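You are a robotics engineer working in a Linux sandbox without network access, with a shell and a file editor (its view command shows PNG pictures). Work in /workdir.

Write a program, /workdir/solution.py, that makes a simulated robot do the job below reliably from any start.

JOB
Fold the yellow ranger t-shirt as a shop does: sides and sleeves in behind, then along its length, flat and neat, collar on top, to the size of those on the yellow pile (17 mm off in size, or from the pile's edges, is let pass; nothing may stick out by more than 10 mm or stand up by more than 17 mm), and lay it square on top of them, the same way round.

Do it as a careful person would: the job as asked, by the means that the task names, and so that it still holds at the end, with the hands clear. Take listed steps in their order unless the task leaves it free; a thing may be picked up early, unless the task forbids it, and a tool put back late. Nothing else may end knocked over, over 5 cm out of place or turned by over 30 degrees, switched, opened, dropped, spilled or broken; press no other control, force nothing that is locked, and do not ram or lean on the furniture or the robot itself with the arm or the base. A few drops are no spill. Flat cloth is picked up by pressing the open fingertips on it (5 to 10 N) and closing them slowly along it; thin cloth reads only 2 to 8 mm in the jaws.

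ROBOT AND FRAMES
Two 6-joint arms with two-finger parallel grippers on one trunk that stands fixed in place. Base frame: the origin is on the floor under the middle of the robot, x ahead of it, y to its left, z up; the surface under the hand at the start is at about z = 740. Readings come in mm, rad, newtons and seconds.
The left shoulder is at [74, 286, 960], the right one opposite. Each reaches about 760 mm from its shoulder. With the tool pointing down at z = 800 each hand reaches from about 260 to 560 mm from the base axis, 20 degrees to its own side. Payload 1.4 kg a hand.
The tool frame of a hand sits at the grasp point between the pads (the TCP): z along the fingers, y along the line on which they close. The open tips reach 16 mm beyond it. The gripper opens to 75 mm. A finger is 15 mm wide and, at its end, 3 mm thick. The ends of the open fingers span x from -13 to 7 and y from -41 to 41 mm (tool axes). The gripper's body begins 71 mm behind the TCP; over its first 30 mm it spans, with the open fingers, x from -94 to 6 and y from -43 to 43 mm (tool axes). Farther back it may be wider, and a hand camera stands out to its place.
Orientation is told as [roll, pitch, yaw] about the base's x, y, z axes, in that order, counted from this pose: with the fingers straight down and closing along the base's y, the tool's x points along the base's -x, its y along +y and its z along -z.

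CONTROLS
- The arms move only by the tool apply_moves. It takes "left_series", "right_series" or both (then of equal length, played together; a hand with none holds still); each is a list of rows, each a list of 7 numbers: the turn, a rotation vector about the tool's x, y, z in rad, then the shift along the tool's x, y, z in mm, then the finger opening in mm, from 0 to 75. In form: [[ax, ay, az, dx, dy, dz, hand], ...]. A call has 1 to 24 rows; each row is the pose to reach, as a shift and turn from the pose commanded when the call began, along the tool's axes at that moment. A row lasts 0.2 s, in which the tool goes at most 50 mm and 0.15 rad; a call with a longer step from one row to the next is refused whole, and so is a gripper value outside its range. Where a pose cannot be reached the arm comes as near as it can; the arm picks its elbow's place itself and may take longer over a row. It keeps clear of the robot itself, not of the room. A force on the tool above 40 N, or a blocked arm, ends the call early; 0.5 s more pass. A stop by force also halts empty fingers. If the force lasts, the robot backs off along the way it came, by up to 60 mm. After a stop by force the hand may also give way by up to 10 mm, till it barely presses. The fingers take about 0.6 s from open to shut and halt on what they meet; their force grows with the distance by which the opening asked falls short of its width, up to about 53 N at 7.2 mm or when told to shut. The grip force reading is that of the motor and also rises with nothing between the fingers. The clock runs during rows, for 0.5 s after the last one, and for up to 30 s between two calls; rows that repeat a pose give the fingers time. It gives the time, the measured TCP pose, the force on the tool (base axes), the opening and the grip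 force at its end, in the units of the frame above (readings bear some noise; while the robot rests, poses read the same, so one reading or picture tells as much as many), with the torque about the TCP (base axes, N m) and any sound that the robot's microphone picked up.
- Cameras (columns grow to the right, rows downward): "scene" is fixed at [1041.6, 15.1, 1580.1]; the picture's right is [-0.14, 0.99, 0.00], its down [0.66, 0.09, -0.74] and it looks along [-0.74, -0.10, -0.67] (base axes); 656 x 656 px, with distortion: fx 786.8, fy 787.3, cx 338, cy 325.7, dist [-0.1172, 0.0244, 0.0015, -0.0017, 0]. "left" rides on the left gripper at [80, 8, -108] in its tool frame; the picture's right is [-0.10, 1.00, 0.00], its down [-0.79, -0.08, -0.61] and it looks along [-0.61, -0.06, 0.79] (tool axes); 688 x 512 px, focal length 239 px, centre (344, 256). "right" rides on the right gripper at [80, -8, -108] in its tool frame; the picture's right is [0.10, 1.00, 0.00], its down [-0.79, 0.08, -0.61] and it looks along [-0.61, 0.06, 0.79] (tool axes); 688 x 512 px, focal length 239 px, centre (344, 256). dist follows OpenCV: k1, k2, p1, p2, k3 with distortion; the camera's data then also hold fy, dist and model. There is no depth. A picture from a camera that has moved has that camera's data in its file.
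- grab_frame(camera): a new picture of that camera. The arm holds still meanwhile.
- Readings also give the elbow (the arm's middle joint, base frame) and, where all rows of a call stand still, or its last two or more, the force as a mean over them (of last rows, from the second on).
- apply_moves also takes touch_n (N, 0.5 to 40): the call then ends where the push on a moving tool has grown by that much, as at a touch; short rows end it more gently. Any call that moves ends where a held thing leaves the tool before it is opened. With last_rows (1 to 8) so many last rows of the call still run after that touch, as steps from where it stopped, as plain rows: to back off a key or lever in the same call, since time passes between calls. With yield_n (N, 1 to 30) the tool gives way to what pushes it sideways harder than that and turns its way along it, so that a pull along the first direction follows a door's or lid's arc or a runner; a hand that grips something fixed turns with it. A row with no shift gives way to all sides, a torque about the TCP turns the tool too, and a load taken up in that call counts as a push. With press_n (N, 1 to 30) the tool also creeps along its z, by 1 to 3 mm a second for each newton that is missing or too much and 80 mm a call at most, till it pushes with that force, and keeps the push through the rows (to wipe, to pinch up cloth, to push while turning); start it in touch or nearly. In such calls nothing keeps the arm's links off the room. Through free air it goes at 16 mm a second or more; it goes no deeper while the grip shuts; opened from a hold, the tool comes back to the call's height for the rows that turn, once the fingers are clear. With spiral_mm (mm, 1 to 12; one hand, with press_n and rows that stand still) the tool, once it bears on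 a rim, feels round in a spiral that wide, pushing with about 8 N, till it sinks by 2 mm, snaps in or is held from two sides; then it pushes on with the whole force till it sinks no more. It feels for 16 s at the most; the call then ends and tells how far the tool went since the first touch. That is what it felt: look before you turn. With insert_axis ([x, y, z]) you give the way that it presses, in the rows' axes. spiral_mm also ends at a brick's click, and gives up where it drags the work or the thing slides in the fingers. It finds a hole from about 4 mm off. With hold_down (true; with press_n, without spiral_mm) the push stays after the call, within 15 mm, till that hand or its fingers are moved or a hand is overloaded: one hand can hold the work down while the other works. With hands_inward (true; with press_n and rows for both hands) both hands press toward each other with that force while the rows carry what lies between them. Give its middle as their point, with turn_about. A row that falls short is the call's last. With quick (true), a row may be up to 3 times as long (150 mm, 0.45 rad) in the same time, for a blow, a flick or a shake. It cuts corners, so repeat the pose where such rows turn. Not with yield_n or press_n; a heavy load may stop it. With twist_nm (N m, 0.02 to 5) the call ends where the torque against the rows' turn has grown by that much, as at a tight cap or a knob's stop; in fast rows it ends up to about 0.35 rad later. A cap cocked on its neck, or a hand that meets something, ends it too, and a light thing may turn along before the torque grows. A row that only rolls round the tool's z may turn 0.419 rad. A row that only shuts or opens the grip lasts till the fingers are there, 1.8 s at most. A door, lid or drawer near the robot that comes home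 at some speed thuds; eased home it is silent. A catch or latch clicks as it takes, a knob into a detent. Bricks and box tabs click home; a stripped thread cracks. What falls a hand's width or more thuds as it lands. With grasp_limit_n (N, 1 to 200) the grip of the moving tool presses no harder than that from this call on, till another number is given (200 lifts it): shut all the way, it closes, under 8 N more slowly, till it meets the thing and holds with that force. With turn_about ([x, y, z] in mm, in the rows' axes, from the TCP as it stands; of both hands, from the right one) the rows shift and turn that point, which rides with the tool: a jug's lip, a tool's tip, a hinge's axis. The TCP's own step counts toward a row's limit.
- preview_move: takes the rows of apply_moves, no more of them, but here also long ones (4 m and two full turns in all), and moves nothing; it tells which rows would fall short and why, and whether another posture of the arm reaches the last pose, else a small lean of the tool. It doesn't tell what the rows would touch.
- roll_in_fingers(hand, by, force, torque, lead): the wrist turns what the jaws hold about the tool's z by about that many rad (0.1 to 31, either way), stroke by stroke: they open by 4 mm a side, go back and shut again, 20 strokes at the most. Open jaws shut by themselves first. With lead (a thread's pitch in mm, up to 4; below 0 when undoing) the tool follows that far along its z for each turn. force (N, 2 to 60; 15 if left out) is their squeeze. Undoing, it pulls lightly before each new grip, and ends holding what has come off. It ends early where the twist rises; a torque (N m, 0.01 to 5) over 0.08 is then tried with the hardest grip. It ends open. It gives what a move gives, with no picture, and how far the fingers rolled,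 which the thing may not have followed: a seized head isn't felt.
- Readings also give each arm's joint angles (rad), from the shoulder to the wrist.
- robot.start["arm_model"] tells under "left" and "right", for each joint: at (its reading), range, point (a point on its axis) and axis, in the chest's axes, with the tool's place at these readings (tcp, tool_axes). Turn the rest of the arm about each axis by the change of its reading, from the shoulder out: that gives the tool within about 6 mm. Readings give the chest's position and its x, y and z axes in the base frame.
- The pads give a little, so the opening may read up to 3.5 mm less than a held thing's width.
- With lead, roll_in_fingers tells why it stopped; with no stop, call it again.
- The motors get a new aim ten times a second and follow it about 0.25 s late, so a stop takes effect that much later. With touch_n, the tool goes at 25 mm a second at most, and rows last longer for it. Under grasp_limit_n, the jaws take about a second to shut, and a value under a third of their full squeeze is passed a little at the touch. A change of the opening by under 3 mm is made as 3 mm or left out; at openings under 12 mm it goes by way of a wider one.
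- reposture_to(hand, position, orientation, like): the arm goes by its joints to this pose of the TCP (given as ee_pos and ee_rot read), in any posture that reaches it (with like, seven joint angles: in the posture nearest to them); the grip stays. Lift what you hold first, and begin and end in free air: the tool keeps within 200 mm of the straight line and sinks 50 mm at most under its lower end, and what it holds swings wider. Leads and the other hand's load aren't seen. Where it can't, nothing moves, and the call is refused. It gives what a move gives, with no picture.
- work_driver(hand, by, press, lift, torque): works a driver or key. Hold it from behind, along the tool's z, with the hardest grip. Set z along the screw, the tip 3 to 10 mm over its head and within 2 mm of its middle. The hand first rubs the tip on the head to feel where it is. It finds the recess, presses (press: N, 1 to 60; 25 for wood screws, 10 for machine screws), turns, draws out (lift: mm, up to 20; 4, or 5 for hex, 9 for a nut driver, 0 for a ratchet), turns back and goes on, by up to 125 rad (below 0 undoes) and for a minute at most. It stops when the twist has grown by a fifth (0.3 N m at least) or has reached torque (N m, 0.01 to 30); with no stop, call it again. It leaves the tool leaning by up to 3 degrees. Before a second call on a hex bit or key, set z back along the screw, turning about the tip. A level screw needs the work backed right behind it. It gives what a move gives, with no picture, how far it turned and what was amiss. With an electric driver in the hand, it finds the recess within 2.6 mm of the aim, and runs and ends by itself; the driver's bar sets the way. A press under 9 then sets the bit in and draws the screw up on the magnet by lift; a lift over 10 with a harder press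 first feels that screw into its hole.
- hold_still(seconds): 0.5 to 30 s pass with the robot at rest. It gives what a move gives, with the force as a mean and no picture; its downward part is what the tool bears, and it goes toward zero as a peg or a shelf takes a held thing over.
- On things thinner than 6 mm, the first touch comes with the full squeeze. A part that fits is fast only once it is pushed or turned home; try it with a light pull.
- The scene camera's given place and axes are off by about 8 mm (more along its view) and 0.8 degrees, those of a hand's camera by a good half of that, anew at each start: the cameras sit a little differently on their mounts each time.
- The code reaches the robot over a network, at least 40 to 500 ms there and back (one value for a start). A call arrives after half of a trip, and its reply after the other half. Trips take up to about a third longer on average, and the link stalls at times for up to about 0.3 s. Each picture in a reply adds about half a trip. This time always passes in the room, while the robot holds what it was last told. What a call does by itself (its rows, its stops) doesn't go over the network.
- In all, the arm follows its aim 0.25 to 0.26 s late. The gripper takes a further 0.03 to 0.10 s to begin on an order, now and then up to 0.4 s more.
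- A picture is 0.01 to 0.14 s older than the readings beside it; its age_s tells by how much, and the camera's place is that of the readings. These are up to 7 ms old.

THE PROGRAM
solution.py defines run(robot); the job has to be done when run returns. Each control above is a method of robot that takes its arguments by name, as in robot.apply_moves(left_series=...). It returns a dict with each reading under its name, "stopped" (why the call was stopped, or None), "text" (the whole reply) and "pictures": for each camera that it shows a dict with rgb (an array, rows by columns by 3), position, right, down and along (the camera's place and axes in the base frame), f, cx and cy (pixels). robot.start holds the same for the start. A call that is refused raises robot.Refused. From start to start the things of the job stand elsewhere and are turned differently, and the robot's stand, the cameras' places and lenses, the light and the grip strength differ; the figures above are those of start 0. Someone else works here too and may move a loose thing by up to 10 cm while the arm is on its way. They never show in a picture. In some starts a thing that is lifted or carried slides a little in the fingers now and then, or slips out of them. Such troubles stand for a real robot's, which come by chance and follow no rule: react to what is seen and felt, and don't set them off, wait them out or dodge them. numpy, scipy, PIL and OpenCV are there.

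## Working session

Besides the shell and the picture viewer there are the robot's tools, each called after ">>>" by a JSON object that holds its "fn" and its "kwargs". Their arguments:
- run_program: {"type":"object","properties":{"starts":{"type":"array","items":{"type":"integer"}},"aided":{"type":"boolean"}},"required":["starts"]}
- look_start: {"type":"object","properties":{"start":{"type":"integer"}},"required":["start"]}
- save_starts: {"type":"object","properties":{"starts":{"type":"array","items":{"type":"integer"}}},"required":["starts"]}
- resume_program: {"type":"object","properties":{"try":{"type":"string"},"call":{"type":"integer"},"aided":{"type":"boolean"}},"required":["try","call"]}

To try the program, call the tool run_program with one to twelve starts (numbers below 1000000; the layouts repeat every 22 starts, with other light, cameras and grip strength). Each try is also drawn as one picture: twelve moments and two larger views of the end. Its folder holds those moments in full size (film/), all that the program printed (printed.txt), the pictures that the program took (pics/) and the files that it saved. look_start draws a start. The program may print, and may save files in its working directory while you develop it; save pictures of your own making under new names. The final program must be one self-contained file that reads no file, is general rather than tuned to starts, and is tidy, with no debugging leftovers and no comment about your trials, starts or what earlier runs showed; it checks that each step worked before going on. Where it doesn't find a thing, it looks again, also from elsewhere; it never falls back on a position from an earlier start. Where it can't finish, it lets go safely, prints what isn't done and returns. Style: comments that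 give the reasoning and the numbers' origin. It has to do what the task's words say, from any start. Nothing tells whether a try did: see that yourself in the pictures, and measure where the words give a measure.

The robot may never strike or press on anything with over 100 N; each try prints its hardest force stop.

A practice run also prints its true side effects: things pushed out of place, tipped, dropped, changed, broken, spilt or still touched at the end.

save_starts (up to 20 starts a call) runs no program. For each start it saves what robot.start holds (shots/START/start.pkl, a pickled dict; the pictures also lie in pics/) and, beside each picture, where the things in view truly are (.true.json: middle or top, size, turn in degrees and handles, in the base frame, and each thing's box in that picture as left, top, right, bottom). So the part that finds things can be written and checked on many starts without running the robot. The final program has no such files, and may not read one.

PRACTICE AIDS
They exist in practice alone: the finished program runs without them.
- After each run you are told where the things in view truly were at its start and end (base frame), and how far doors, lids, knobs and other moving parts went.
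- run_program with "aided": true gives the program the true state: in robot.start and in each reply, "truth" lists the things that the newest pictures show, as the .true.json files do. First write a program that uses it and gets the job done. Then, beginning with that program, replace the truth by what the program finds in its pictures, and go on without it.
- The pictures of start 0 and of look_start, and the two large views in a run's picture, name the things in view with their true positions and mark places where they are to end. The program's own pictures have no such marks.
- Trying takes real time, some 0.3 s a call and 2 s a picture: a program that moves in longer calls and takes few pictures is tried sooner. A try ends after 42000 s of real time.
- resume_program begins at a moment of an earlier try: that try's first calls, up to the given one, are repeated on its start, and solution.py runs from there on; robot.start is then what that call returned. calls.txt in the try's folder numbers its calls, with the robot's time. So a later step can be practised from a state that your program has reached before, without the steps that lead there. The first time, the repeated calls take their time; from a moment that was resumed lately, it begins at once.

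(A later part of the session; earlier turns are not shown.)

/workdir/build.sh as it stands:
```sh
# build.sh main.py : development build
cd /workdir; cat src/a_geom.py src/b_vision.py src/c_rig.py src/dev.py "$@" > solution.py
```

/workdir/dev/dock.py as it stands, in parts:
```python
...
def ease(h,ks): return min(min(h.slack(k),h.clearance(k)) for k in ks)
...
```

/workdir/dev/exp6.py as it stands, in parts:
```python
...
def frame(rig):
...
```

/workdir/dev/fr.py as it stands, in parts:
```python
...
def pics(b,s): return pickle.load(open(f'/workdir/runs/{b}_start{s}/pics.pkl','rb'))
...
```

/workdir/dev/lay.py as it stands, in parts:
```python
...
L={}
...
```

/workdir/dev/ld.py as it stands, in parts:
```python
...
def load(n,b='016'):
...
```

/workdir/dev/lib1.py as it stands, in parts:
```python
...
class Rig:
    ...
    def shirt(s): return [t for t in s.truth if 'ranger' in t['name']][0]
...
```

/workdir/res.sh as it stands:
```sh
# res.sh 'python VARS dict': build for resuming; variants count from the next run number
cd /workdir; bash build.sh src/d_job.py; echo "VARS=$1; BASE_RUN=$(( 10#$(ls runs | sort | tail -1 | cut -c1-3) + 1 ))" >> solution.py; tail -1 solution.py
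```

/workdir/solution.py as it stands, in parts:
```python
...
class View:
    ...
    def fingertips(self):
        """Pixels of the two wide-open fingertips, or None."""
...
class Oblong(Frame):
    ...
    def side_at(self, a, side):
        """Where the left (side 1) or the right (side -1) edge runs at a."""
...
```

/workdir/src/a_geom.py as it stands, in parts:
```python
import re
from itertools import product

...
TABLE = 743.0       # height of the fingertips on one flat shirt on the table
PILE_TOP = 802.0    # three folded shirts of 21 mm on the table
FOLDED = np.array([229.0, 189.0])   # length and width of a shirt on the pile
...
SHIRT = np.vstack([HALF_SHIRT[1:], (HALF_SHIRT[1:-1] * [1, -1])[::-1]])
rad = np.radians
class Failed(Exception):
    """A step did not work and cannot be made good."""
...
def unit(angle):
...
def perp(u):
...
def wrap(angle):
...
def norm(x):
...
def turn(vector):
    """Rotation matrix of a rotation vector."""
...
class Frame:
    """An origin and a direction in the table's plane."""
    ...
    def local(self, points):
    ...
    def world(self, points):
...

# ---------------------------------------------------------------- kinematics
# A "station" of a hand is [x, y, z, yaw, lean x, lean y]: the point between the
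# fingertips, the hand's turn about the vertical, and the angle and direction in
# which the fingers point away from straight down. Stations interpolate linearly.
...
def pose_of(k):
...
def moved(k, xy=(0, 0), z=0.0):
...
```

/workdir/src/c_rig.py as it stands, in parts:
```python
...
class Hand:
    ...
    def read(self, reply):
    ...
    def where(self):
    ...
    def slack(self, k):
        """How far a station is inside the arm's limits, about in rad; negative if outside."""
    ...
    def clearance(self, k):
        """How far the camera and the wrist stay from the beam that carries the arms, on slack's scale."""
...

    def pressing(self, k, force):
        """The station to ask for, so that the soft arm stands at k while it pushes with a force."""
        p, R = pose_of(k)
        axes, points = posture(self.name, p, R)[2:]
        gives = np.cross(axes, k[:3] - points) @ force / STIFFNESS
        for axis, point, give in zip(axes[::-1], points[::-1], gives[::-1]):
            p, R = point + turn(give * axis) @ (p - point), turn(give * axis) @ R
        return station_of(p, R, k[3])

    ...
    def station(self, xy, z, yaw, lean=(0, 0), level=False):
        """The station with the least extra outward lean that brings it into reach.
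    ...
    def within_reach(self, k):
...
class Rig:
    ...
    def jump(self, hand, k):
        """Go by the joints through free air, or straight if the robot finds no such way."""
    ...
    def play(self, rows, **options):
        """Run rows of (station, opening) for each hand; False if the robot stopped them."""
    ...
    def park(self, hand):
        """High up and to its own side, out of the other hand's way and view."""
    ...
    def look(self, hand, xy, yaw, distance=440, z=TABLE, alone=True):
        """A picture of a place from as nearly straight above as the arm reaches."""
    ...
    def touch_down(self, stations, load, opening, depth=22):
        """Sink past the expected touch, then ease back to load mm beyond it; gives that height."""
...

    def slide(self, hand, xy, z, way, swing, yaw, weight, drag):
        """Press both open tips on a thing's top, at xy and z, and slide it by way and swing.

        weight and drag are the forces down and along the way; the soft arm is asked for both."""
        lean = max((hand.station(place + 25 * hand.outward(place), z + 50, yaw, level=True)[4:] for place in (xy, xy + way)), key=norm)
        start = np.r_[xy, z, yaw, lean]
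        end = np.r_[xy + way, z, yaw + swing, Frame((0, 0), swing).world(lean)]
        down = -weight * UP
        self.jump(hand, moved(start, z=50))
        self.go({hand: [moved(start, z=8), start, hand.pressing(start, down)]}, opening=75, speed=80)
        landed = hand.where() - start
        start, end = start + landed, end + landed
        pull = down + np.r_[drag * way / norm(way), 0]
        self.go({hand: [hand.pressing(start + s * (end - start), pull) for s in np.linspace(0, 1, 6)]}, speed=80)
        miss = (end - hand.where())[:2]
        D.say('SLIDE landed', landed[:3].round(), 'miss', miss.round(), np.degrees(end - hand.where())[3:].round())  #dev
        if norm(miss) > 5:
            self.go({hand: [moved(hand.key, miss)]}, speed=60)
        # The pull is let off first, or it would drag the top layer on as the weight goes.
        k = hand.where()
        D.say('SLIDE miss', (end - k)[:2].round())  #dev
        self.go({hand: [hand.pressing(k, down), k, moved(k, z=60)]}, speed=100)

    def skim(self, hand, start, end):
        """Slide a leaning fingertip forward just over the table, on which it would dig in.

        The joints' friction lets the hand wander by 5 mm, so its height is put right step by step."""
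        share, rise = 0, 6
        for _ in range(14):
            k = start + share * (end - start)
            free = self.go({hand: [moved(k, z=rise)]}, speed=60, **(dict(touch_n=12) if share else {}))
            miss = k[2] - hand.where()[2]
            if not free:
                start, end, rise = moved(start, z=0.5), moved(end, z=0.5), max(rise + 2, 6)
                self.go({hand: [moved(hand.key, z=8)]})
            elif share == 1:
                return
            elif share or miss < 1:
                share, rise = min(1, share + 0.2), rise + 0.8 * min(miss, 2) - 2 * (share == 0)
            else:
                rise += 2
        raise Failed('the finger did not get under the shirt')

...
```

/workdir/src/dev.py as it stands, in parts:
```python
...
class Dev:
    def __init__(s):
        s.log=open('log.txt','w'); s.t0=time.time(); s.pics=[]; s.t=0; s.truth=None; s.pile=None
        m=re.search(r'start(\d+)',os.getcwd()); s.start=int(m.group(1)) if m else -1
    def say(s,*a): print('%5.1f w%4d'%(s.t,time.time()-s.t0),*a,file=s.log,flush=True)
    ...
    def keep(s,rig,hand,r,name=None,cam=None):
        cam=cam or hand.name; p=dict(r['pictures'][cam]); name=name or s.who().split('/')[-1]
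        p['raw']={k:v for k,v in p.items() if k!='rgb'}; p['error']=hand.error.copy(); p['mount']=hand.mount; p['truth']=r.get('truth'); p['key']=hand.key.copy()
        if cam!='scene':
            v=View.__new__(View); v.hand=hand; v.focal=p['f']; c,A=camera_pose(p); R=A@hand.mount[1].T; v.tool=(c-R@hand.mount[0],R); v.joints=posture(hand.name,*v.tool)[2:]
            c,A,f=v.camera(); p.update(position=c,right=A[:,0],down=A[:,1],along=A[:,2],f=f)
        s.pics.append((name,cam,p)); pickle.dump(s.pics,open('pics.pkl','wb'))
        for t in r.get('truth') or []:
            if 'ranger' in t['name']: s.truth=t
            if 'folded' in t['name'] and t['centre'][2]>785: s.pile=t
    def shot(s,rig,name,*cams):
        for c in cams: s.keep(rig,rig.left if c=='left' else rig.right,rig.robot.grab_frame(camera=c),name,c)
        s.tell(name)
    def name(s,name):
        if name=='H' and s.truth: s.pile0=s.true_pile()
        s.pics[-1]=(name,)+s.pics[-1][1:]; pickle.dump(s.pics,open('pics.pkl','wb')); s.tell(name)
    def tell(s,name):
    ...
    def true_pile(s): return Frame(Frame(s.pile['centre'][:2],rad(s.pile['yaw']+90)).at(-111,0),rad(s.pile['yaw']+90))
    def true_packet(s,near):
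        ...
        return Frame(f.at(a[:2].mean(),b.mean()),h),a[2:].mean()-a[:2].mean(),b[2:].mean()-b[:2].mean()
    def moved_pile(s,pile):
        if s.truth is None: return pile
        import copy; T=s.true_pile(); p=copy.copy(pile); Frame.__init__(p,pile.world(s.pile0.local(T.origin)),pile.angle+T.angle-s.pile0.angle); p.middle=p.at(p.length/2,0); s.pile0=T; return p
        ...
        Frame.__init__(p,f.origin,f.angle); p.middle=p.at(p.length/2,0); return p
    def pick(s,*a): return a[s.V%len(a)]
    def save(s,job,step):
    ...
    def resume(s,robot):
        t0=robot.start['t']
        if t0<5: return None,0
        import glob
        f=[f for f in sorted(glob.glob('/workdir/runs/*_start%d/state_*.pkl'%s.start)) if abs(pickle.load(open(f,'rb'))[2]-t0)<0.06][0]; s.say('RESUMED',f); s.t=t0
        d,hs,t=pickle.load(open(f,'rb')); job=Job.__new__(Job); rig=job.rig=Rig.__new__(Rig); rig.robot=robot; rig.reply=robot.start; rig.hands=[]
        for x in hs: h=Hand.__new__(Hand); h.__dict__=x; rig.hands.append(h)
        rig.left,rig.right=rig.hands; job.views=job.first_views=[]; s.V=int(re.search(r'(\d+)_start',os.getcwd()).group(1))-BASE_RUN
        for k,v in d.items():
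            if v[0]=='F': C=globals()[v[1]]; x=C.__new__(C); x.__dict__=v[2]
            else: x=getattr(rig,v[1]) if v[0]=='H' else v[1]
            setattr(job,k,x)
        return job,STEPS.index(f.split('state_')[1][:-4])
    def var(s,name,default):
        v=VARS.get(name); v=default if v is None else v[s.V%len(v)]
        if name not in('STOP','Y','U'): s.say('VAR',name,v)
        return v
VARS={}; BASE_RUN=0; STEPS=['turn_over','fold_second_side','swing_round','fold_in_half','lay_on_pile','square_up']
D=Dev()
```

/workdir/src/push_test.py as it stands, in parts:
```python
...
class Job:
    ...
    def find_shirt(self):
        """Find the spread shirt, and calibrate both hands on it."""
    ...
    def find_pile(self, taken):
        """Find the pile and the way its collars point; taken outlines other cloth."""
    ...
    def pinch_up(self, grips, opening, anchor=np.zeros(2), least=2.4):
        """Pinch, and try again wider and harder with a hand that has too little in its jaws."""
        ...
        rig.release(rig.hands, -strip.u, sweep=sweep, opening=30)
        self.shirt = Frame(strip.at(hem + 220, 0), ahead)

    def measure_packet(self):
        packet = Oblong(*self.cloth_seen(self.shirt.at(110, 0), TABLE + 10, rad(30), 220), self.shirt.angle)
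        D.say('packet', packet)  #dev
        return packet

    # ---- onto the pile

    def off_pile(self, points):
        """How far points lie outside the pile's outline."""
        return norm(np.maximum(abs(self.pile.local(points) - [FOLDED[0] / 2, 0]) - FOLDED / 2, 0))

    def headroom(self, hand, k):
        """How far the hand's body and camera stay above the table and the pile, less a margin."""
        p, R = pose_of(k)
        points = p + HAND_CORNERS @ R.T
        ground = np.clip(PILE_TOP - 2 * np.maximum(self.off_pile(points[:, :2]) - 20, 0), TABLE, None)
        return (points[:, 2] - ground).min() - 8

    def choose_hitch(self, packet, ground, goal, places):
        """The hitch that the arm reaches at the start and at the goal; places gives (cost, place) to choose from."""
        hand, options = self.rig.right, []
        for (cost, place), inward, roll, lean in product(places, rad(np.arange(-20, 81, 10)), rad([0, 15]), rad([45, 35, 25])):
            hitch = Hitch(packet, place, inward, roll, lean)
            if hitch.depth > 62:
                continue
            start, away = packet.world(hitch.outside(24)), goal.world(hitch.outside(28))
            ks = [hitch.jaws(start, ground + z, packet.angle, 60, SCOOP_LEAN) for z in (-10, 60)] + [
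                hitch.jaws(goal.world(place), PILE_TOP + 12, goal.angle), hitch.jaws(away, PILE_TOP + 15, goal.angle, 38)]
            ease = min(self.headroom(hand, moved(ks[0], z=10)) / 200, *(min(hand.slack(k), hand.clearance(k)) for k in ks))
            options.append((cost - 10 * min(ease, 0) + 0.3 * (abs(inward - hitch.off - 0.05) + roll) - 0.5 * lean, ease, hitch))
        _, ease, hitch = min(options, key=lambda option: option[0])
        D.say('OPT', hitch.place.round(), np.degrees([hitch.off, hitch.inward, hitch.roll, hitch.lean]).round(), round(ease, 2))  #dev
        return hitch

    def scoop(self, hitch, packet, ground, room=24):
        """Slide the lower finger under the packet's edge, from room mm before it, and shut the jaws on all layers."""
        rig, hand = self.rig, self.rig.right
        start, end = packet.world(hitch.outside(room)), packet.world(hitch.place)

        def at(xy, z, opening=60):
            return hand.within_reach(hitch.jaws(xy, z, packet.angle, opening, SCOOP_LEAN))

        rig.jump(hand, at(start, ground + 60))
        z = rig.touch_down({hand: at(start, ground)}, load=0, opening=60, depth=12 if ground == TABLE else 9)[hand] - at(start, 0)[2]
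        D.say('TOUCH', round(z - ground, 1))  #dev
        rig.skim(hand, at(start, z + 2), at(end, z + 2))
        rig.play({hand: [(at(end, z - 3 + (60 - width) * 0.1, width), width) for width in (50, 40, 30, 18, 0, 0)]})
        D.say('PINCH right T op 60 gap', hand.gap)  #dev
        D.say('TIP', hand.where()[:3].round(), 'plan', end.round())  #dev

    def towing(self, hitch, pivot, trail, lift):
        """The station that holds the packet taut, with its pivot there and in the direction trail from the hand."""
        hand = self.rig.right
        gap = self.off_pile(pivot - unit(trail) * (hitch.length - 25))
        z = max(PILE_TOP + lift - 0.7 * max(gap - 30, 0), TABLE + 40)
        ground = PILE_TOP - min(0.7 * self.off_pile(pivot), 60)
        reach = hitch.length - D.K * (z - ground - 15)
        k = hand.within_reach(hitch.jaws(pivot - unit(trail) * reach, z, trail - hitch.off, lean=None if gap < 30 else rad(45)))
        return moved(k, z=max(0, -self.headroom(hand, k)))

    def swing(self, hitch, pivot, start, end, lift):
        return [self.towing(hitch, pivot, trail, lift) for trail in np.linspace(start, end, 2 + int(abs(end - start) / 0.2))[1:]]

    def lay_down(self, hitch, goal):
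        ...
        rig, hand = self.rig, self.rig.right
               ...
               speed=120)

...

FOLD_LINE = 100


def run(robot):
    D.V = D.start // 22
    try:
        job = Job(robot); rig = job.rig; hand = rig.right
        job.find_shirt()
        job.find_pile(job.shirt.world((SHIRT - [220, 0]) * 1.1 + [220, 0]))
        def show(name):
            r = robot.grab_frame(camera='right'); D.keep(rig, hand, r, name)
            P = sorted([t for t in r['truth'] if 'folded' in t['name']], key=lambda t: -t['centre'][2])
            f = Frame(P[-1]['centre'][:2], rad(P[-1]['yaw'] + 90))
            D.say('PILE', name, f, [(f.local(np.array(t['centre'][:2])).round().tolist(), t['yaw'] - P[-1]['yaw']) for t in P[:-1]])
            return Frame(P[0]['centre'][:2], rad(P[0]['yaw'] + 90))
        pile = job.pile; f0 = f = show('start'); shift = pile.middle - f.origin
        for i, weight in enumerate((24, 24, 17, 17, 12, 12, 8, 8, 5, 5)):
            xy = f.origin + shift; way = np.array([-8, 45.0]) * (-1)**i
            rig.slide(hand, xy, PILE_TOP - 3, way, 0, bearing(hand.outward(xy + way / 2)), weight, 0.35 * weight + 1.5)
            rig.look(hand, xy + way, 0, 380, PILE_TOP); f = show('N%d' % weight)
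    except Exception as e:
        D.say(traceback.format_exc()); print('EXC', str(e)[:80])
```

```bash
cd /workdir; cp src/d_job.py src/d_job_032.py; python3 - <<'E'
s=open('src/a_geom.py').read()
s=s.replace('''

# ---------------------------------------------------------------- kinematics''','''

def between(start, end, share):
    """The frame part of the way along the circular arc from one frame to another."""
    swing = wrap(end.angle - start.angle)
    chord = Frame((0, 0), (share - 1) * swing / 2).world(end.origin - start.origin)
    length = share * np.sinc(share * swing / 2 / np.pi) / np.sinc(swing / 2 / np.pi)
    return Frame(start.origin + length * chord, start.angle + share * swing)


# ---------------------------------------------------------------- kinematics''',1)
open('src/a_geom.py','w').write(s)

s=open('src/c_rig.py').read()
a=s.index("    def slide(self"); b=s.index("    def skim(self")
s=s[:a]+s[b:]
s=s.replace('''    def pressing(self''','''    def ease(self, stations):
        return min(min(self.slack(k), self.clearance(k)) for k in stations)

    def pressing(self''',1)
open('src/c_rig.py','w').write(s)

s=open('src/d_job.py').read()
a=s.index("    # ---- onto the pile"); b=s.index("FOLD_LINE = 100")
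s=s[:a]+'''    # ---- onto the pile

    def carrying_ease(self, middle):
        """How well both hands reach the packet's collar corners on a pile with that middle."""
        nose = Frame(middle.at(-107, 0), middle.angle)
        return min(hand.ease([jaws(hand, nose, (172, 62 * hand.side), PILE_TOP + 10, 35, back) for back in (0, 70)]
                             + [jaws(hand, nose, (90, 62 * hand.side), PILE_TOP + 100)]) for hand in self.rig.hands)

    def choose_dock(self, home):
        """The place for the pile's middle that both hands reach after the shortest and straightest push."""
        if self.carrying_ease(home) > 0.08:
            return home
        arcs = [(length + 600 * slip**2 + 200 * swing**2, length, slip, swing) for length, slip, swing in product(
            range(40, 400, 20), rad(np.arange(-20, 21, 10)), rad(np.arange(-48, 49, 12))) if abs(swing) < length / 220]
        for _, length, slip, swing in sorted(arcs):
            dock = Frame(home.origin + length * perp(unit(home.angle + swing / 2 + slip)), home.angle + swing)
            if dock.origin[0] >= min(home.origin[0], 360) and self.carrying_ease(dock) > 0.16:
                return dock
        raise Failed('the pile cannot be brought within reach of both hands')

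    def push_pile(self, start, end):
        """Push the pile's middle sideways from one frame to another, with both open fingers low on its side."""
        rig, hand = self.rig, self.rig.right
        swing = wrap(end.angle - start.angle)
        along, across = Frame(start.origin, start.angle + swing / 2).local(end.origin)
        face = -np.sign(across)
        # The fingers straddle the line on which the table's friction acts; it has a lever of some 80 mm against turning.
        a = np.clip((80**2 * swing + face * FOLDED[1] / 2 * along) / across - D.var('bias', 12), -55, 55)

        def path(yaw, tilt):
            stations = []
            for share, gap, z in ((0, 18, 70), (0, 18, 0), *((s, 0, 0) for s in np.linspace(0, 1, 6)), (1, 20, 8), (1, 25, 100)):
                now, over = between(start, end, share), 0
                for _ in range(3):
                    k = hand.station(now.at(a, face * (FOLDED[1] / 2 + 8 + gap + over)), TABLE + 4 + z,
                                     now.angle + face * yaw, -face * now.v * tilt)
                    # A hand that has to lean over the pile meets its top edge first.
                    over = 55 * max(0, face * k[4:] @ now.v)
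                stations.append(moved(k, z=39 * abs(k[4:] @ now.u)))
            return stations

        # The fingers' straight edges face the pile where the wrist can turn that far. Their
        # other edges sweep out to the hand's body, so with those the hand leans well back.
        ways = [(np.pi / 2, 0), (-np.pi / 2, rad(42))]
        stations = path(*min(ways, key=lambda way: max(norm(k[4:] + face * between(start, end, s).v * way[1])
                                                       for k, s in zip(path(*way)[2:8:5], (0, 1))) + 0.3 * way[1]))
        D.say('PUSH', start, end, 'a', round(a), 'yaw', np.degrees(stations[0][3]).round(), 'lean', [np.degrees(k[4:]).round().tolist() for k in stations[1:8:6]])  #dev
        rig.jump(hand, stations[0])
        rig.go({hand: [moved(stations[1], z=10)]}, opening=75, speed=100)
        rig.go({hand: stations[1:4]}, speed=60)
        # The joints' friction leaves the tips up to a centimetre off in height, and the lowest shirt is only 21 mm thick.
        rise = np.clip((hand.key - hand.where())[2], -8, 8) * 0.6
        rig.go({hand: [moved(k, z=rise) for k in stations[4:8]]}, speed=80)
        rig.go({hand: stations[8:]})

    def slide_packet(self, packet, way):
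        """Draw the packet to the left under the left hand's fingertips."""
        rig, hand = self.rig, self.rig.left
        rig.park(rig.right)
        places = [packet.at(packet.length / 2, 45) + way * s for s in (0, 0.5, 1)]
        stations = [hand.station(xy, TABLE + 12, packet.angle - np.pi / 2, level=True) for xy in places]
        rig.jump(hand, moved(stations[0], z=50))
        z = rig.touch_down({hand: stations[0]}, load=D.var('load', 10), opening=75)[hand]
        rig.go({hand: [moved(k, z=z - k[2]) for k in stations[1:]]}, speed=100)
        rig.go({hand: [moved(hand.where(), z=5), moved(hand.where(), z=70)]})
        self.shirt = Frame(packet.origin + way, packet.angle)

    def bring_pile_near(self):
        rig = self.rig
        self.find_pile(self.shirt.world(np.array([(-20, 120), (260, 120), (260, -120), (-20, -120)])))
        self.home = home = Frame(self.pile.middle, self.pile.angle)
        packet = self.measure_packet()
        D.name('H')  #dev
        dock = self.choose_dock(home)
        # The right hand needs 170 mm between the two to get low beside the packet.
        shift = dock.origin[1] + 385 - packet.middle[1]
        D.say('DOCK', home, dock, 'shift', round(shift))  #dev
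        if shift > 10:
            self.slide_packet(packet, np.array([0, shift + 10]))
        rig.park(rig.left)
        if dock is not home:
            self.push_pile(home, dock)
            self.pile.middle = dock.origin
            self.find_pile(self.shirt.world(np.array([(-20, 120), (260, 120), (260, -120), (-20, -120)])))
        D.piles('dock')  #dev

    def scoop(self, hand, packet, place):
        """Slide the lower finger under the packet's side and shut the jaws on all layers."""
        rig = self.rig

        def at(z, back, opening=60):
            return hand.within_reach(jaws(hand, packet, place, z, opening, back))

        rig.jump(hand, at(TABLE + 60, 68))
        z = rig.touch_down({hand: at(TABLE, 68)}, load=0, opening=60, depth=12)[hand] - at(0, 68)[2]
        D.say('TOUCH', round(z - TABLE, 1))  #dev
        rig.skim(hand, at(z + 2, 68), at(z + 2, 0))
        rig.play({hand: [(at(z - 3 + (60 - width) * 0.1, 0, width), width) for width in (50, 40, 30, 18, 0, 0)]})
        D.say('PINCH', hand.name, 'T op 60 gap', hand.gap, 'at', packet.local(hand.where()[:2]).round(), 'plan', place.round())  #dev

    def lay_on_pile(self):
        """Hang the packet from its collar corners, and lay it down on the pile from the fold on."""
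        rig, pile = self.rig, self.pile
        self.packet = packet = self.measure_packet()
        D.name('P')  #dev
        short, inset, touch, rest, taut = D.var('T', (42, 32, 10, 10, 2))
        a, held = packet.length - short, {}
        for hand in rig.right, rig.left:
            self.scoop(hand, packet, np.array([a, packet.side_at(a - 20, hand.side) - inset * hand.side]))
            held[hand] = packet.local(hand.where()[:2]) + [0, taut * hand.side]
        self.goal = goal = Frame(pile.at((pile.length - packet.length) / 2, 0), pile.angle)

        def both(steps):
            return {hand: [hand.within_reach(jaws(hand, between(packet, goal, share), place - [behind, 0], z))
                           for share, behind, z in steps] for hand, place in held.items()}

        top = PILE_TOP + a + 25
        rig.go(both([(0, 0, TABLE + 25), (0, 30, TABLE + 110), (0, 80, top), (0.33, 100, top), (0.67, 130, top), (1, a - touch, top)]), speed=130, dwell=3)
        D.shot(rig, 'hang', 'scene'); D.say('held', rig.left.gap, rig.right.gap)  #dev
        rig.go(both([(1, (a - touch) * s, PILE_TOP + rest + 8 + (a - 15) * s) for s in (1, 0.75, 0.5)]), speed=100)
        D.shot(rig, 'half', 'scene')  #dev
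        rig.go(both([(1, (a - touch) * s, PILE_TOP + rest + 8 + (a - 15) * s) for s in (0.25, 0.1)]), speed=100)
        miss = {hand: np.clip((hand.key - hand.where())[:3], -8, 8) for hand in rig.hands}
        rig.go({hand: [moved(k, 0.7 * miss[hand][:2], 0.5 * miss[hand][2])] for hand, (k,) in both([(1, 0, PILE_TOP + rest)]).items()}, speed=60)
        D.shot(rig, 'down', 'scene'); D.say('AT', *[(goal.local(h.where()[:2]) - held[h]).round() for h in rig.hands], *[round(h.where()[2] - PILE_TOP) for h in rig.hands])  #dev
        # The upper finger opens while the lower one stays, then that one is drawn out from under the packet.
        fix = {hand: hand.key - jaws(hand, goal, place, PILE_TOP + rest) for hand, place in held.items()}
        rig.play({hand: [(fix[hand] + jaws(hand, goal, place, PILE_TOP + rest, width - 8), width) for width in (22, 38, 38)]
                  for hand, place in held.items()})
        rig.go({hand: [hand.within_reach(fix[hand] + jaws(hand, goal, place, PILE_TOP + rest + z, 30, back))
                       for back, z in ((20, 0), (50, 3), (70, 10), (80, 60))] for hand, place in held.items()}, speed=120)

    def measure_placed(self, name):
        pile, z, hand = self.pile, PILE_TOP + 14, self.rig.right
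        self.rig.look(hand, pile.middle, pile.angle + rad(75), 370, z)
        D.pics[-1][2].update(pile=dict(pile.__dict__), packet=dict(self.packet.__dict__)); D.name(name); D.rel()
        return self.goal

    def square_up(self):
        rig, hand, pile = self.rig, self.rig.right, self.pile
        placed = self.measure_placed('one')
        spots = [(a, -78) for a in (150, 85, 25)] + [(a, 78) for a in (25, 85, 150)]
        stations = [moved(hand.station(placed.at(a, b), PILE_TOP + 62, pile.angle), z=-60) for a, b in spots]
        rig.jump(hand, moved(stations[0], z=60))
        rig.go({hand: [moved(k, z=z) for k in stations for z in (50, 20, -4, 20, 50)]}, opening=14, speed=120)
        self.measure_placed('pat')

    def put_pile_back(self):
        now = Frame(self.pile.middle, self.pile.angle)
        if norm(now.origin - self.home.origin) > 15:
            self.push_pile(now, self.home)
        self.pile.middle, self.pile.angle = self.home.origin, self.home.angle
        self.measure_placed('end'); D.piles('end')


SCOOP_LEAN = rad(55)
INWARD = rad(55)


def jaws(hand, frame, place, z, opening=0, back=0):
    """The station that points in under a packet's side, its lower fingertip back mm before a place in the frame."""
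    pointing = frame.angle - hand.side * INWARD
    k = np.r_[frame.at(*place) - back * unit(pointing), z, pointing + hand.side * np.pi / 2, unit(pointing) * SCOOP_LEAN]
    k[:3] -= hand.side * pose_of(k)[1][:, 1] * opening / 2
    return k


'''+s[b:]
open('src/d_job.py','w').write(s)

s=open('src/dev.py').read()
s=s.replace("            if 'folded' in t['name'] and t['centre'][2]>785: s.pile=t\n","            if 'folded' in t['name'] and t['centre'][2]>785: s.pile=t\n            if 'folded' in t['name']: s.P[int((t['centre'][2]-740)//21)]=t\n")
s=s.replace("s.truth=None; s.pile=None","s.truth=None; s.pile=None; s.P={}")
a=s.index("    def moved_pile"); b=s.index("    def pick(s")
s=s[:a]+'''    def piles(s,name):
        if len(s.P)<3: return
        f=Frame(s.P[0]['centre'][:2],rad(s.P[0]['yaw']+90)); s.say('PILE',name,f,*[(*f.local(np.array(s.P[i]['centre'][:2])).round().astype(int).tolist(),int(s.P[i]['yaw']-s.P[0]['yaw'])) for i in(1,2)])
    def rel(s):
        if s.truth is None: return
        N=s.true_pile(); t,l,w=s.true_packet(N.angle); s.say('REL nose',N.local(t.origin).round(),'neck',N.local(np.array(s.truth['neck'][:2])).round(),'turn',round(np.degrees(t.angle-N.angle),1),'size',round(l),round(w),'top',s.truth['top_z'])
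'''+s[b:]
s=s.replace("        if name=='H' and s.truth: s.pile0=s.true_pile()\n","        if name=='H': s.piles('home')\n")
s=s.replace("'fold_in_half','lay_on_pile','square_up']","'fold_in_half','bring_pile_near','lay_on_pile','square_up','put_pile_back']")
s=s.replace("        return job,STEPS.index(f.split('state_')[1][:-4])","        step=f.split('state_')[1][:-4]\n        return job,STEPS.index('bring_pile_near' if step=='lay_on_pile' and not hasattr(job,'home') else step)")
s=s.replace("if name not in('STOP','Y','U'): s.say","if name in VARS and name not in('STOP','Y','U'): s.say")
open('src/dev.py','w').write(s)

s=open('src/d_job.py').read()
s=s[:s.index('def run(robot):')]+'''
def run(robot):
    D.V = D.start // 22
    try:
        job = Job(robot); rig = job.rig; hand = rig.left
        job.find_shirt()
        job.find_pile(job.shirt.world((SHIRT - [220, 0]) * 1.1 + [220, 0])); D.piles('home')
        home = Frame(job.pile.middle, job.pile.angle); dock = job.choose_dock(home)
        shift = np.array([0, max(10, dock.origin[1] + 150 - job.shirt.world(SHIRT)[:, 1].min())])
        rig.park(rig.right); xy = job.shirt.at(200, 100); rig.jump(hand, hand.station(xy, TABLE + 50, 0))
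        job.pinch_up({hand: hand.station(xy, TABLE, 0, level=True)}, 46); rig.go({hand: [hand.station(xy + 1.3 * shift, TABLE + 40, 0)]}); rig.play({hand: [(hand.key, 75)] * 3}); rig.park(hand)
        def again(f, name):
            job.pile.middle = f.origin; job.find_pile(np.array([(0, 500), (1, 500), (1, 501.)])); D.name(name); D.piles(name); D.say('PLAN', f, 'seen', Frame(job.pile.middle, job.pile.angle)); return Frame(job.pile.middle, job.pile.angle)
        job.push_pile(home, dock); now = again(dock, 'dock')
        job.push_pile(now, home); again(home, 'end')
    except Exception as e:
        D.say(traceback.format_exc()); print('EXC', str(e)[:80])
'''
open('src/push_test.py','w').write(s)
E
bash build.sh src/push_test.py; cat > dev/plan.py <<'E'
import sys,os,pickle; sys.path.insert(0,'/workdir/dev'); from lay import L; import numpy as np,time
os.makedirs('/tmp/dry_start0',exist_ok=True); os.chdir('/tmp/dry_start0'); M={}; exec(open('/workdir/solution.py').read(),M); L[9]=(0,0,np.array([500.,-496]),-.384,0)
class R: start=pickle.load(open('/workdir/shots/0/start.pkl','rb'))
job=M['Job'](R); D=M['D']; D.V=0; D.say=lambda *a:print('   ',*a); rig=job.rig
def go(w,**k):
    for h,p in w.items():
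        e=h.ease(p); h.key=p[-1]
        if e<-0.01: print('     ease',round(e,2))
rig.go=go; rig.jump=lambda h,k:go({h:[k]}); M['Hand'].where=lambda s:s.key
for n,(_,_,pc,pt,_) in L.items():
    home=M['Frame'](pc,pt); t=time.time(); dock=job.choose_dock(home); print(n,home,dock,round(time.time()-t,1))
    if dock is not home: job.push_pile(home,dock); job.push_pile(dock,home)
E
python3 dev/plan.py | sed -E 's/PUSH \([^)]*\) \([^)]*\)//; s/\.0//g' | tr '\n' ' ' | sed -E 's/ ([0-9]+ \()/\n\1/g; s/  +/ /g'
```

```text
0 (354,-588 -30) (362,-348 6) 0.7 a 22 yaw -120 lean [[0, 0], [0, 0]] a -12 yaw 96 lean [[0, 0], [0, 0]]
1 (363,-487 29) (370,-347 5) 0 a -55 yaw -61 lean [[0, 0], [0, 0]] a 2 yaw -85 lean [[35, -34], [20, -37]]
2 (347,-488 -25) (354,-348 -1) 0.2 a 24 yaw -115 lean [[0, 0], [0, 0]] a -9 yaw 89 lean [[0, 0], [0, 0]]
3 (442,-307 18) (423,-250 18) 0 a -12 yaw -72 lean [[0, 0], [0, 0]] a -12 yaw 108 lean [[0, 0], [0, 0]]
4 (298,-412 -2) (315,-334 -2) 0 a -29 yaw -92 lean [[0, 0], [0, 0]] a 5 yaw 88 lean [[0, 0], [0, 0]]
5 (331,-508 15) (334,-348 3) 0 a -37 yaw -75 lean [[0, 0], [0, 0]] a -4 yaw 93 lean [[0, 0], [29, -13]] ease -09 ease -02
6 (380,-442 -23) (382,-322 1) 0.2 a 27 yaw -113 lean [[0, 0], [0, 0]] a -6 yaw 91 lean [[0, 0], [0, 0]]
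7 (412,-484 -12) (399,-304 0) 0.2 a 12 yaw -102 lean [[0, 0], [0, 0]] a -21 yaw 90 lean [[0, 0], [0, 0]]
8 (352,-470 5) (362,-350 5) 0 a -29 yaw -85 lean [[0, 0], [0, 0]] a 5 yaw 95 lean [[0, 0], [0, 0]]
9 (500,-496 -22) (458,-260 2) 0.7 a 34 yaw -112 lean [[5, -4], [0, 0]] a -35 yaw 92 lean [[0, 0], [0, 0]]
10 (392,-473 -15) (399,-333 9) 0.2 a 7 yaw -105 lean [[0, 0], [0, 0]] a 7 yaw 99 lean [[0, 0], [0, 0]]
11 (376,-345 -11) (381,-285 1) 0 a 10 yaw -101 lean [[0, 0], [0, 0]] a 10 yaw 91 lean [[0, 0], [0, 0]]
12 (441,-367 -5) (430,-308 7) 0 a 27 yaw -95 lean [[0, 0], [0, 0]] a -6 yaw 97 lean [[0, 0], [0, 0]]
13 (450,-385 -1) (424,-288 11) 0.1 a 18 yaw -91 lean [[0, 0], [0, 0]] a -15 yaw 101 lean [[0, 0], [0, 0]]
14 (400,-286 6) (400,-286 6) 0
15 (389,-618 19) (374,-338 7) 0.2 a -34 yaw -71 lean [[14, -18], [0, 0]] a 0 yaw 97 lean [[0, 0], [24, -18]] ease -0.48 ease -0.44
16 (401,-419 -6) (387,-340 6) 0 a 22 yaw -96 lean [[0, 0], [0, 0]] a -12 yaw 96 lean [[0, 0], [0, 0]]
17 (420,-480 13) (380,-305 13) 0.2 a -12 yaw -77 lean [[0, 0], [0, 0]] a -12 yaw 103 lean [[0, 0], [0, 0]]
18 (343,-402 11) (348,-342 -1) 0 a -51 yaw -79 lean [[0, 0], [0, 0]] a -18 yaw 89 lean [[0, 0], [0, 0]]
19 (500,-491 -32) (475,-252 4) 0.9 a 40 yaw -122 lean [[2, -1], [0, 0]] a -29 yaw 94 lean [[0, 0], [0, 0]]
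20 (494,-552 -13) (447,-256 11) 0.8 a 14 yaw -103 lean [[12, -11], [0, 0]] a -20 yaw 101 lean [[0, 0], [0, 0]]
21 (362,-335 -9) (362,-335 -9) 0 
```

```bash
cd /workdir; cat > dev/back.py <<'E'
exec(open('/workdir/dev/dock.py').read().split('I=rad(')[0])
for n,d in((1,(370,-347,5)),(5,(334,-348,3)),(15,(374,-338,7)),(17,(380,-305,13))):
    home=Frame(L[n][2],L[n][3]); dock=Frame(d[:2],rad(d[2])); print(n)
    for yaw,tilt in((90,0),(90,15),(90,28),(-90,36),(-90,42)):
      for a in (0,20):
        o=[]
        for s in np.linspace(0,1,7):
            now=between(dock,home,s); k=np.r_[now.at(a,103+18*(s==0)),TABLE+4,now.angle+rad(yaw),-now.v*rad(tilt)]; o.append('%5.2f'%hand.ease([k]))
        print('  ',yaw,tilt,a,*o)
E
python3 dev/back.py
```

```text
1
   90 0 0  0.70  0.51  0.36  0.20  0.03 -0.16 -0.35
   90 0 20  0.68  0.50  0.37  0.22  0.06 -0.12 -0.29
   90 15 0  0.70  0.62  0.53  0.38  0.20  0.01 -0.20
   90 15 20  0.80  0.65  0.53  0.38  0.22  0.04 -0.15
   90 28 0  0.65  0.56  0.47  0.38  0.31  0.14 -0.09
   90 28 20  0.69  0.65  0.56  0.48  0.36  0.17 -0.05
   -90 36 0 -0.04  0.16  0.33  0.42  0.34  0.27  0.21
   -90 36 20 -0.02  0.18  0.34  0.52  0.43  0.36  0.30
   -90 42 0 -0.14  0.07  0.24  0.41  0.33  0.26  0.19
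   -90 42 20 -0.11  0.09  0.25  0.44  0.43  0.35  0.27
5
   90 0 0  0.62  0.59  0.46  0.32  0.17  0.02 -0.13
   90 0 20  0.71  0.58  0.46  0.33  0.19  0.05 -0.09
   90 15 0  0.57  0.53  0.49  0.46  0.36  0.20  0.03
   90 15 20  0.66  0.62  0.58  0.50  0.36  0.22  0.06
   90 28 0  0.52  0.47  0.43  0.38  0.35  0.31  0.17
   90 28 20  0.62  0.57  0.52  0.48  0.44  0.36  0.19
   -90 36 0 -0.13  0.06  0.21  0.37  0.39  0.35  0.32
   -90 36 20 -0.10  0.08  0.22  0.38  0.49  0.44  0.40
   -90 42 0 -0.23 -0.04  0.10  0.27  0.38  0.34  0.28
   -90 42 20 -0.19 -0.01  0.13  0.28  0.46  0.43  0.37
15
   90 0 0  0.69  0.45  0.26  0.05 -0.14 -0.33 -0.49
   90 0 20  0.67  0.45  0.27  0.08 -0.11 -0.29 -0.45
   90 15 0  0.69  0.61  0.42  0.21 -0.01 -0.22 -0.41
   90 15 20  0.78  0.60  0.42  0.22  0.02 -0.18 -0.37
   90 28 0  0.63  0.60  0.56  0.33  0.09 -0.15 -0.37
   90 28 20  0.68  0.69  0.55  0.34  0.11 -0.12 -0.32
   -90 36 0 -0.03  0.23  0.47  0.55  0.52  0.54  0.53
   -90 36 20 -0.01  0.24  0.46  0.64  0.61  0.62  0.63
   -90 42 0 -0.12  0.14  0.39  0.53  0.48  0.48  0.52
   -90 42 20 -0.10  0.16  0.39  0.62  0.56  0.55  0.60
17
   90 0 0  0.68  0.54  0.44  0.34  0.25  0.16  0.07
   90 0 20  0.67  0.53  0.44  0.35  0.26  0.17  0.09
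   90 15 0  0.61  0.66  0.59  0.49  0.39  0.29  0.20
   90 15 20  0.70  0.67  0.58  0.49  0.39  0.30  0.21
   90 28 0  0.54  0.59  0.62  0.62  0.52  0.41  0.30
   90 28 20  0.63  0.68  0.71  0.61  0.51  0.41  0.31
   -90 36 0 -0.02  0.14  0.26  0.37  0.49  0.61  0.72
   -90 36 20 -0.00  0.16  0.27  0.38  0.49  0.60  0.70
   -90 42 0 -0.12  0.05  0.17  0.30  0.42  0.55  0.68
   -90 42 20 -0.09  0.07  0.18  0.30  0.42  0.54  0.66
```

```bash
cd /workdir; python3 - <<'E'
s=open('src/d_job.py').read()
a=s.index("    def push_pile"); b=s.index("    def slide_packet")
s=s[:a]+'''    def push_pile(self, start, end):
        """Push the pile's middle sideways toward a frame, with both open fingers low on its side; gives how far it got."""
        rig, hand = self.rig, self.rig.right
        swing = wrap(end.angle - start.angle)
        along, across = Frame(start.origin, start.angle + swing / 2).local(end.origin)
        face = -np.sign(across)
        # The fingers straddle the line on which the table's friction acts; it has a lever of some 80 mm against turning.
        a = np.clip((80**2 * swing + face * FOLDED[1] / 2 * along) / across - D.var('bias', 8), -55, 55)

        def beside(way, share, gap=0, z=0):
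            now, over = between(start, end, share), 0
            for _ in range(3):
                k = np.r_[now.at(a, face * (FOLDED[1] / 2 + 8 + gap + over)), TABLE + 4 + z,
                          now.angle + face * way[0], -face * now.v * way[1]]
                if face < 0:
                    k = hand.within_reach(k)
                # A hand that has to lean over a far pile meets its top edge first.
                over = 55 * max(0, face * k[4:] @ now.v)
            return moved(k, z=39 * abs(k[4:] @ now.u))

        def reached(way):
            return list(takewhile(lambda share: hand.ease([beside(way, share)]) >= 0, np.linspace(0, 1, 9)))

        # The fingers' straight edges face the pile as far as the wrist can turn. Their other
        # edges sweep out to the hand's body, so with those the hand leans well back.
        way = max([(np.pi / 2, 0), (-np.pi / 2, rad(40))], key=lambda way: len(reached(way)))
        shares = reached(way)
        if len(shares) < 2:
            raise Failed("the pile's side is out of reach")
        D.say('PUSH', start, end, 'a', round(a), 'way', np.degrees(way), 'to', shares[-1], 'lean', np.degrees(beside(way, 0, 18)[4:]).round())  #dev
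        rig.jump(hand, hand.within_reach(beside(way, 0, 18, 80)))
        rig.go({hand: [beside(way, 0, 18, 10)]}, opening=75, speed=100)
        rig.go({hand: [beside(way, 0, 18), beside(way, 0), beside(way, shares[1])]}, speed=60)
        # The joints' friction leaves the tips up to a centimetre off in height, and the lowest shirt is only 21 mm thick.
        rise = 0.6 * np.clip((hand.key - hand.where())[2], -8, 8)
        rig.go({hand: [beside(way, share, 0, rise) for share in shares[1:]]}, speed=80)
        rig.go({hand: [beside(way, shares[-1], 20, 8), hand.within_reach(beside(way, shares[-1], 25, 100))]})
        return between(start, end, shares[-1])

'''+s[b:]
open('src/d_job.py','w').write(s)
t=open('src/push_test.py').read()
t=s[:s.index('def run(robot):')]+t[t.index('def run(robot):'):]
t=t.replace("""        job.push_pile(now, home); again(home, 'end')
""","""        for _ in range(3):
            now = again(job.push_pile(now, home), 'end')
            if norm(now.origin - home.origin) < 25: break
""")
open('src/push_test.py','w').write(t)
s=open('src/a_geom.py').read(); s=s.replace("import product","import product, takewhile"); open('src/a_geom.py','w').write(s)
E
bash build.sh src/push_test.py; sed -i 's/job.push_pile(dock,home)/m=job.push_pile(dock,home); np.linalg.norm(m.origin-home.origin)>5 and job.push_pile(m,home)/' dev/plan.py; python3 dev/plan.py | sed -E 's/PUSH \([^)]*\) \([^)]*\)//; s/\.0 / /g' | tr '\n' ' ' | sed -E 's/ ([0-9]+ \()/\n\1/g; s/  +/ /g' | grep "^1 \|^5 \|^15\|^20\|ease"; python3 -c "print([22*204+l for l in (0,1,5,9,15,19,20,18)])"
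```

```text
1 (363,-487 29.0) (370,-347 5.0) 0.0 a -55 way [90. 0.] to 1 lean [0. 0.] a 6 way [90. 0.] to 0.625 lean [0. 0.] a 6 way [-90. 40.] to 1 lean [ 14. -38.]
5 (331,-508 15.0) (334,-348 3.0) 0.0 a -33 way [90. 0.] to 1 lean [0. 0.] a 0 way [90. 0.] to 0.75 lean [0. 0.] a 0 way [-90. 40.] to 1 lean [ 8. -39.]
15 (389,-618 19.0) (374,-338 7.0) 0.2 a -30 way [90. 0.] to 1 lean [ 14. -18.] a 4 way [90. 0.] to 0.5 lean [0. 0.] a 4 way [-90. 40.] to 1 lean [ 9. -39.]
20 (494,-552 -13.0) (447,-256 11.0) 0.8 a 18 way [-90. 40.] to 1 lean [52. 1.] a -16 way [90. 0.] to 1 lean [0. 0.]
[4488, 4489, 4493, 4497, 4503, 4507, 4508, 4506]
```

```bash
cd /workdir; for f in src/d_job.py src/push_test.py; do sed -i 's/hand.ease(\[beside(way, share)\]) >= 0,/hand.ease([beside(way, share)]) > -0.02,/; s/way = max(\[(np.pi \/ 2, 0), (-np.pi \/ 2, rad(40))\], key/way = max([(np.pi \/ 2, 0), (-np.pi \/ 2, rad(40))][:1 + (face > 0)], key/' $f; done; bash build.sh src/push_test.py; python3 dev/plan.py | sed -E 's/PUSH \([^)]*\) \([^)]*\)//; s/\.0 / /g' | tr '\n' ' ' | sed -E 's/ ([0-9]+ \()/\n\1/g; s/  +/ /g' | grep "^9 \|^15\|^20\|ease"
```

```text
9 (500,-496 -22.0) (458,-260 2.0) 0.8 a 38 way [90. 0.] to 1 lean [ 5. -4.] a -31 way [90. 0.] to 1 lean [0. 0.]
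15 (389,-618 19.0) (374,-338 7.0) 0.2 a -30 way [90. 0.] to 1 lean [ 14. -18.] a 4 way [90. 0.] to 0.5 lean [0. 0.] a 4 way [-90. 40.] to 1 lean [ 9. -39.]
20 (494,-552 -13.0) (447,-256 11.0) 0.8 a 18 way [90. 0.] to 1 lean [ 12. -11.] a -16 way [90. 0.] to 1 lean [0. 0.]
```

>>> {"fn": "run_program", "kwargs": {"starts": [4488,4489,4493,4497,4503,4507,4508], "aided": true}}

```text
start 4488: the program ran to its end; ended at 73 s after 64 calls; force stops 0; side effects: none; picture: runs/033_start4488/film.png
truly, at the start (base frame, mm): yellow ranger t-shirt middle [431.0, -85.0, 742.0], its own corners (two of the hem, then the upper outer ends) [[186.0, 62.0, 742.0], [214.0, -270.0, 742.0], [566.0, -327.0, 743.0], [524.0, 176.0, 743.0]], the middle of its top edge [633.0, -68.0, 742.0], 100% lying open; folded yellow t-shirt middle [354.0, -588.0, 792.0], turned -120.0 degrees; folded yellow t-shirt middle [359.0, -590.0, 771.0], turned -119.0 degrees; folded yellow t-shirt middle [356.0, -583.0, 750.0], turned -122.0 degrees
truly, at the end (base frame, mm): yellow ranger t-shirt middle [416.0, 66.0, 746.0], its own corners (two of the hem, then the upper outer ends) [[205.0, 190.0, 742.0], [214.0, -75.0, 753.0], [495.0, -169.0, 748.0], [525.0, 215.0, 741.0]], the middle of its top edge [612.0, 68.0, 742.0], 78% lying open; folded yellow t-shirt middle [352.0, -577.0, 792.0], turned -122.0 degrees; folded yellow t-shirt middle [358.0, -579.0, 771.0], turned -121.0 degrees; folded yellow t-shirt middle [354.0, -576.0, 750.0], turned -122.0 degrees

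start 4489: the program ran to its end; ended at 84 s after 66 calls; force stops 0; side effects: none; picture: runs/033_start4489/film.png
truly, at the start (base frame, mm): yellow ranger t-shirt middle [494.0, -44.0, 742.0], its own corners (two of the hem, then the upper outer ends) [[234.0, 72.0, 742.0], [301.0, -254.0, 742.0], [657.0, -268.0, 743.0], [555.0, 226.0, 743.0]], the middle of its top edge [693.0, -3.0, 742.0], 100% lying open; folded yellow t-shirt middle [363.0, -487.0, 792.0], turned -61.0 degrees; folded yellow t-shirt middle [372.0, -488.0, 771.0], turned -60.0 degrees; folded yellow t-shirt middle [365.0, -487.0, 750.0], turned -62.0 degrees
truly, at the end (base frame, mm): yellow ranger t-shirt middle [481.0, 47.0, 746.0], its own corners (two of the hem, then the upper outer ends) [[247.0, 142.0, 742.0], [308.0, -127.0, 753.0], [591.0, -177.0, 745.0], [546.0, 241.0, 741.0]], the middle of its top edge [675.0, 75.0, 742.0], 80% lying open; folded yellow t-shirt middle [395.0, -458.0, 792.0], turned -63.0 degrees; folded yellow t-shirt middle [403.0, -458.0, 771.0], turned -62.0 degrees; folded yellow t-shirt middle [397.0, -460.0, 750.0], turned -63.0 degrees

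start 4493: the program ran to its end; ended at 64 s after 52 calls; force stops 0; side effects: none; picture: runs/033_start4493/film.png
truly, at the start (base frame, mm): yellow ranger t-shirt middle [450.0, -26.0, 742.0], its own corners (two of the hem, then the upper outer ends) [[257.0, 183.0, 742.0], [190.0, -143.0, 742.0], [512.0, -297.0, 743.0], [613.0, 198.0, 743.0]], the middle of its top edge [649.0, -67.0, 742.0], 100% lying open; folded yellow t-shirt middle [331.0, -508.0, 792.0], turned -75.0 degrees; folded yellow t-shirt middle [342.0, -505.0, 771.0], turned -74.0 degrees
truly, at the end (base frame, mm): yellow ranger t-shirt middle [449.0, 98.0, 746.0], its own corners (two of the hem, then the upper outer ends) [[250.0, 249.0, 742.0], [228.0, -25.0, 742.0], [505.0, -143.0, 742.0], [613.0, 227.0, 741.0]], the middle of its top edge [636.0, 74.0, 742.0], 78% lying open; folded yellow t-shirt middle [337.0, -491.0, 792.0], turned -78.0 degrees; folded yellow t-shirt middle [348.0, -485.0, 771.0], turned -77.0 degrees; folded yellow t-shirt middle [342.0, -485.0, 750.0], turned -78.0 degrees

start 4497: the program ran to its end; ended at 58 s after 46 calls; force stops 0; side effects: none; picture: runs/033_start4497/film.png
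truly, at the start (base frame, mm): yellow ranger t-shirt middle [489.0, -21.0, 742.0], its own corners (two of the hem, then the upper outer ends) [[314.0, 205.0, 742.0], [220.0, -115.0, 742.0], [527.0, -295.0, 743.0], [671.0, 188.0, 743.0]], the middle of its top edge [683.0, -79.0, 742.0], 100% lying open
truly, at the end (base frame, mm): yellow ranger t-shirt middle [485.0, 244.0, 747.0], its own corners (two of the hem, then the upper outer ends) [[296.0, 392.0, 742.0], [303.0, 117.0, 744.0], [476.0, 10.0, 743.0], [662.0, 325.0, 741.0]], the middle of its top edge [660.0, 202.0, 743.0], 71% lying open; folded yellow t-shirt middle [496.0, -475.0, 792.0], turned -114.0 degrees; folded yellow t-shirt middle [504.0, -476.0, 771.0], turned -114.0 degrees; folded yellow t-shirt middle [500.0, -471.0, 750.0], turned -112.0 degrees

start 4503: the program ran to its end; ended at 96 s after 66 calls; force stops 0; side effects: none; picture: runs/033_start4503/film.png
truly, at the start (base frame, mm): yellow ranger t-shirt middle [418.0, -136.0, 742.0], its own corners (two of the hem, then the upper outer ends) [[179.0, 20.0, 742.0], [194.0, -313.0, 742.0], [544.0, -383.0, 743.0], [521.0, 121.0, 743.0]], the middle of its top edge [621.0, -127.0, 742.0], 100% lying open; folded yellow t-shirt middle [389.0, -618.0, 792.0], turned -71.0 degrees; folded yellow t-shirt middle [400.0, -617.0, 771.0], turned -70.0 degrees; folded yellow t-shirt middle [393.0, -612.0, 750.0], turned -72.0 degrees
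truly, at the end (base frame, mm): yellow ranger t-shirt middle [405.0, 104.0, 747.0], its own corners (two of the hem, then the upper outer ends) [[193.0, 236.0, 742.0], [181.0, -22.0, 742.0], [505.0, -125.0, 742.0], [556.0, 222.0, 741.0]], the middle of its top edge [578.0, 82.0, 742.0], 75% lying open; folded yellow t-shirt middle [419.0, -605.0, 792.0], turned -68.0 degrees; folded yellow t-shirt middle [429.0, -603.0, 771.0], turned -68.0 degrees; folded yellow t-shirt middle [422.0, -602.0, 750.0], turned -68.0 degrees

start 4507: the program ran to its end; ended at 78 s after 46 calls; force stops 0; side effects: none; picture: runs/033_start4507/film.png
truly, at the start (base frame, mm): yellow ranger t-shirt middle [541.0, -52.0, 742.0], its own corners (two of the hem, then the upper outer ends) [[324.0, 134.0, 742.0], [296.0, -198.0, 742.0], [634.0, -313.0, 743.0], [676.0, 190.0, 743.0]], the middle of its top edge [743.0, -69.0, 742.0], 100% lying open; folded yellow t-shirt middle [500.0, -491.0, 792.0], turned -122.0 degrees
truly, at the end (base frame, mm): yellow ranger t-shirt middle [536.0, 239.0, 747.0], its own corners (two of the hem, then the upper outer ends) [[325.0, 384.0, 742.0], [331.0, 107.0, 742.0], [618.0, 10.0, 743.0], [694.0, 357.0, 741.0]], the middle of its top edge [688.0, 186.0, 742.0], 74% lying open; folded yellow t-shirt middle [496.0, -467.0, 792.0], turned -123.0 degrees; folded yellow t-shirt middle [502.0, -469.0, 771.0], turned -122.0 degrees; folded yellow t-shirt middle [499.0, -463.0, 750.0], turned -121.0 degrees

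start 4508: the program ran to its end; ended at 78 s after 46 calls; force stops 0; side effects: none; picture: runs/033_start4508/film.png
truly, at the start (base frame, mm): yellow ranger t-shirt middle [492.0, -115.0, 742.0], its own corners (two of the hem, then the upper outer ends) [[210.0, -67.0, 742.0], [356.0, -366.0, 742.0], [705.0, -292.0, 743.0], [485.0, 162.0, 743.0]], the middle of its top edge [674.0, -27.0, 742.0], 100% lying open; folded yellow t-shirt middle [494.0, -552.0, 792.0], turned -103.0 degrees; folded yellow t-shirt middle [503.0, -563.0, 771.0], turned -102.0 degrees; folded yellow t-shirt middle [498.0, -554.0, 750.0], turned -105.0 degrees
truly, at the end (base frame, mm): yellow ranger t-shirt middle [455.0, 123.0, 747.0], its own corners (two of the hem, then the upper outer ends) [[221.0, 253.0, 742.0], [329.0, -57.0, 745.0], [566.0, -91.0, 742.0], [513.0, 302.0, 741.0]], the middle of its top edge [599.0, 87.0, 742.0], 71% lying open; folded yellow t-shirt middle [487.0, -540.0, 792.0], turned -105.0 degrees; folded yellow t-shirt middle [496.0, -548.0, 771.0], turned -104.0 degrees; folded yellow t-shirt middle [491.0, -539.0, 750.0], turned -99.0 degrees
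```

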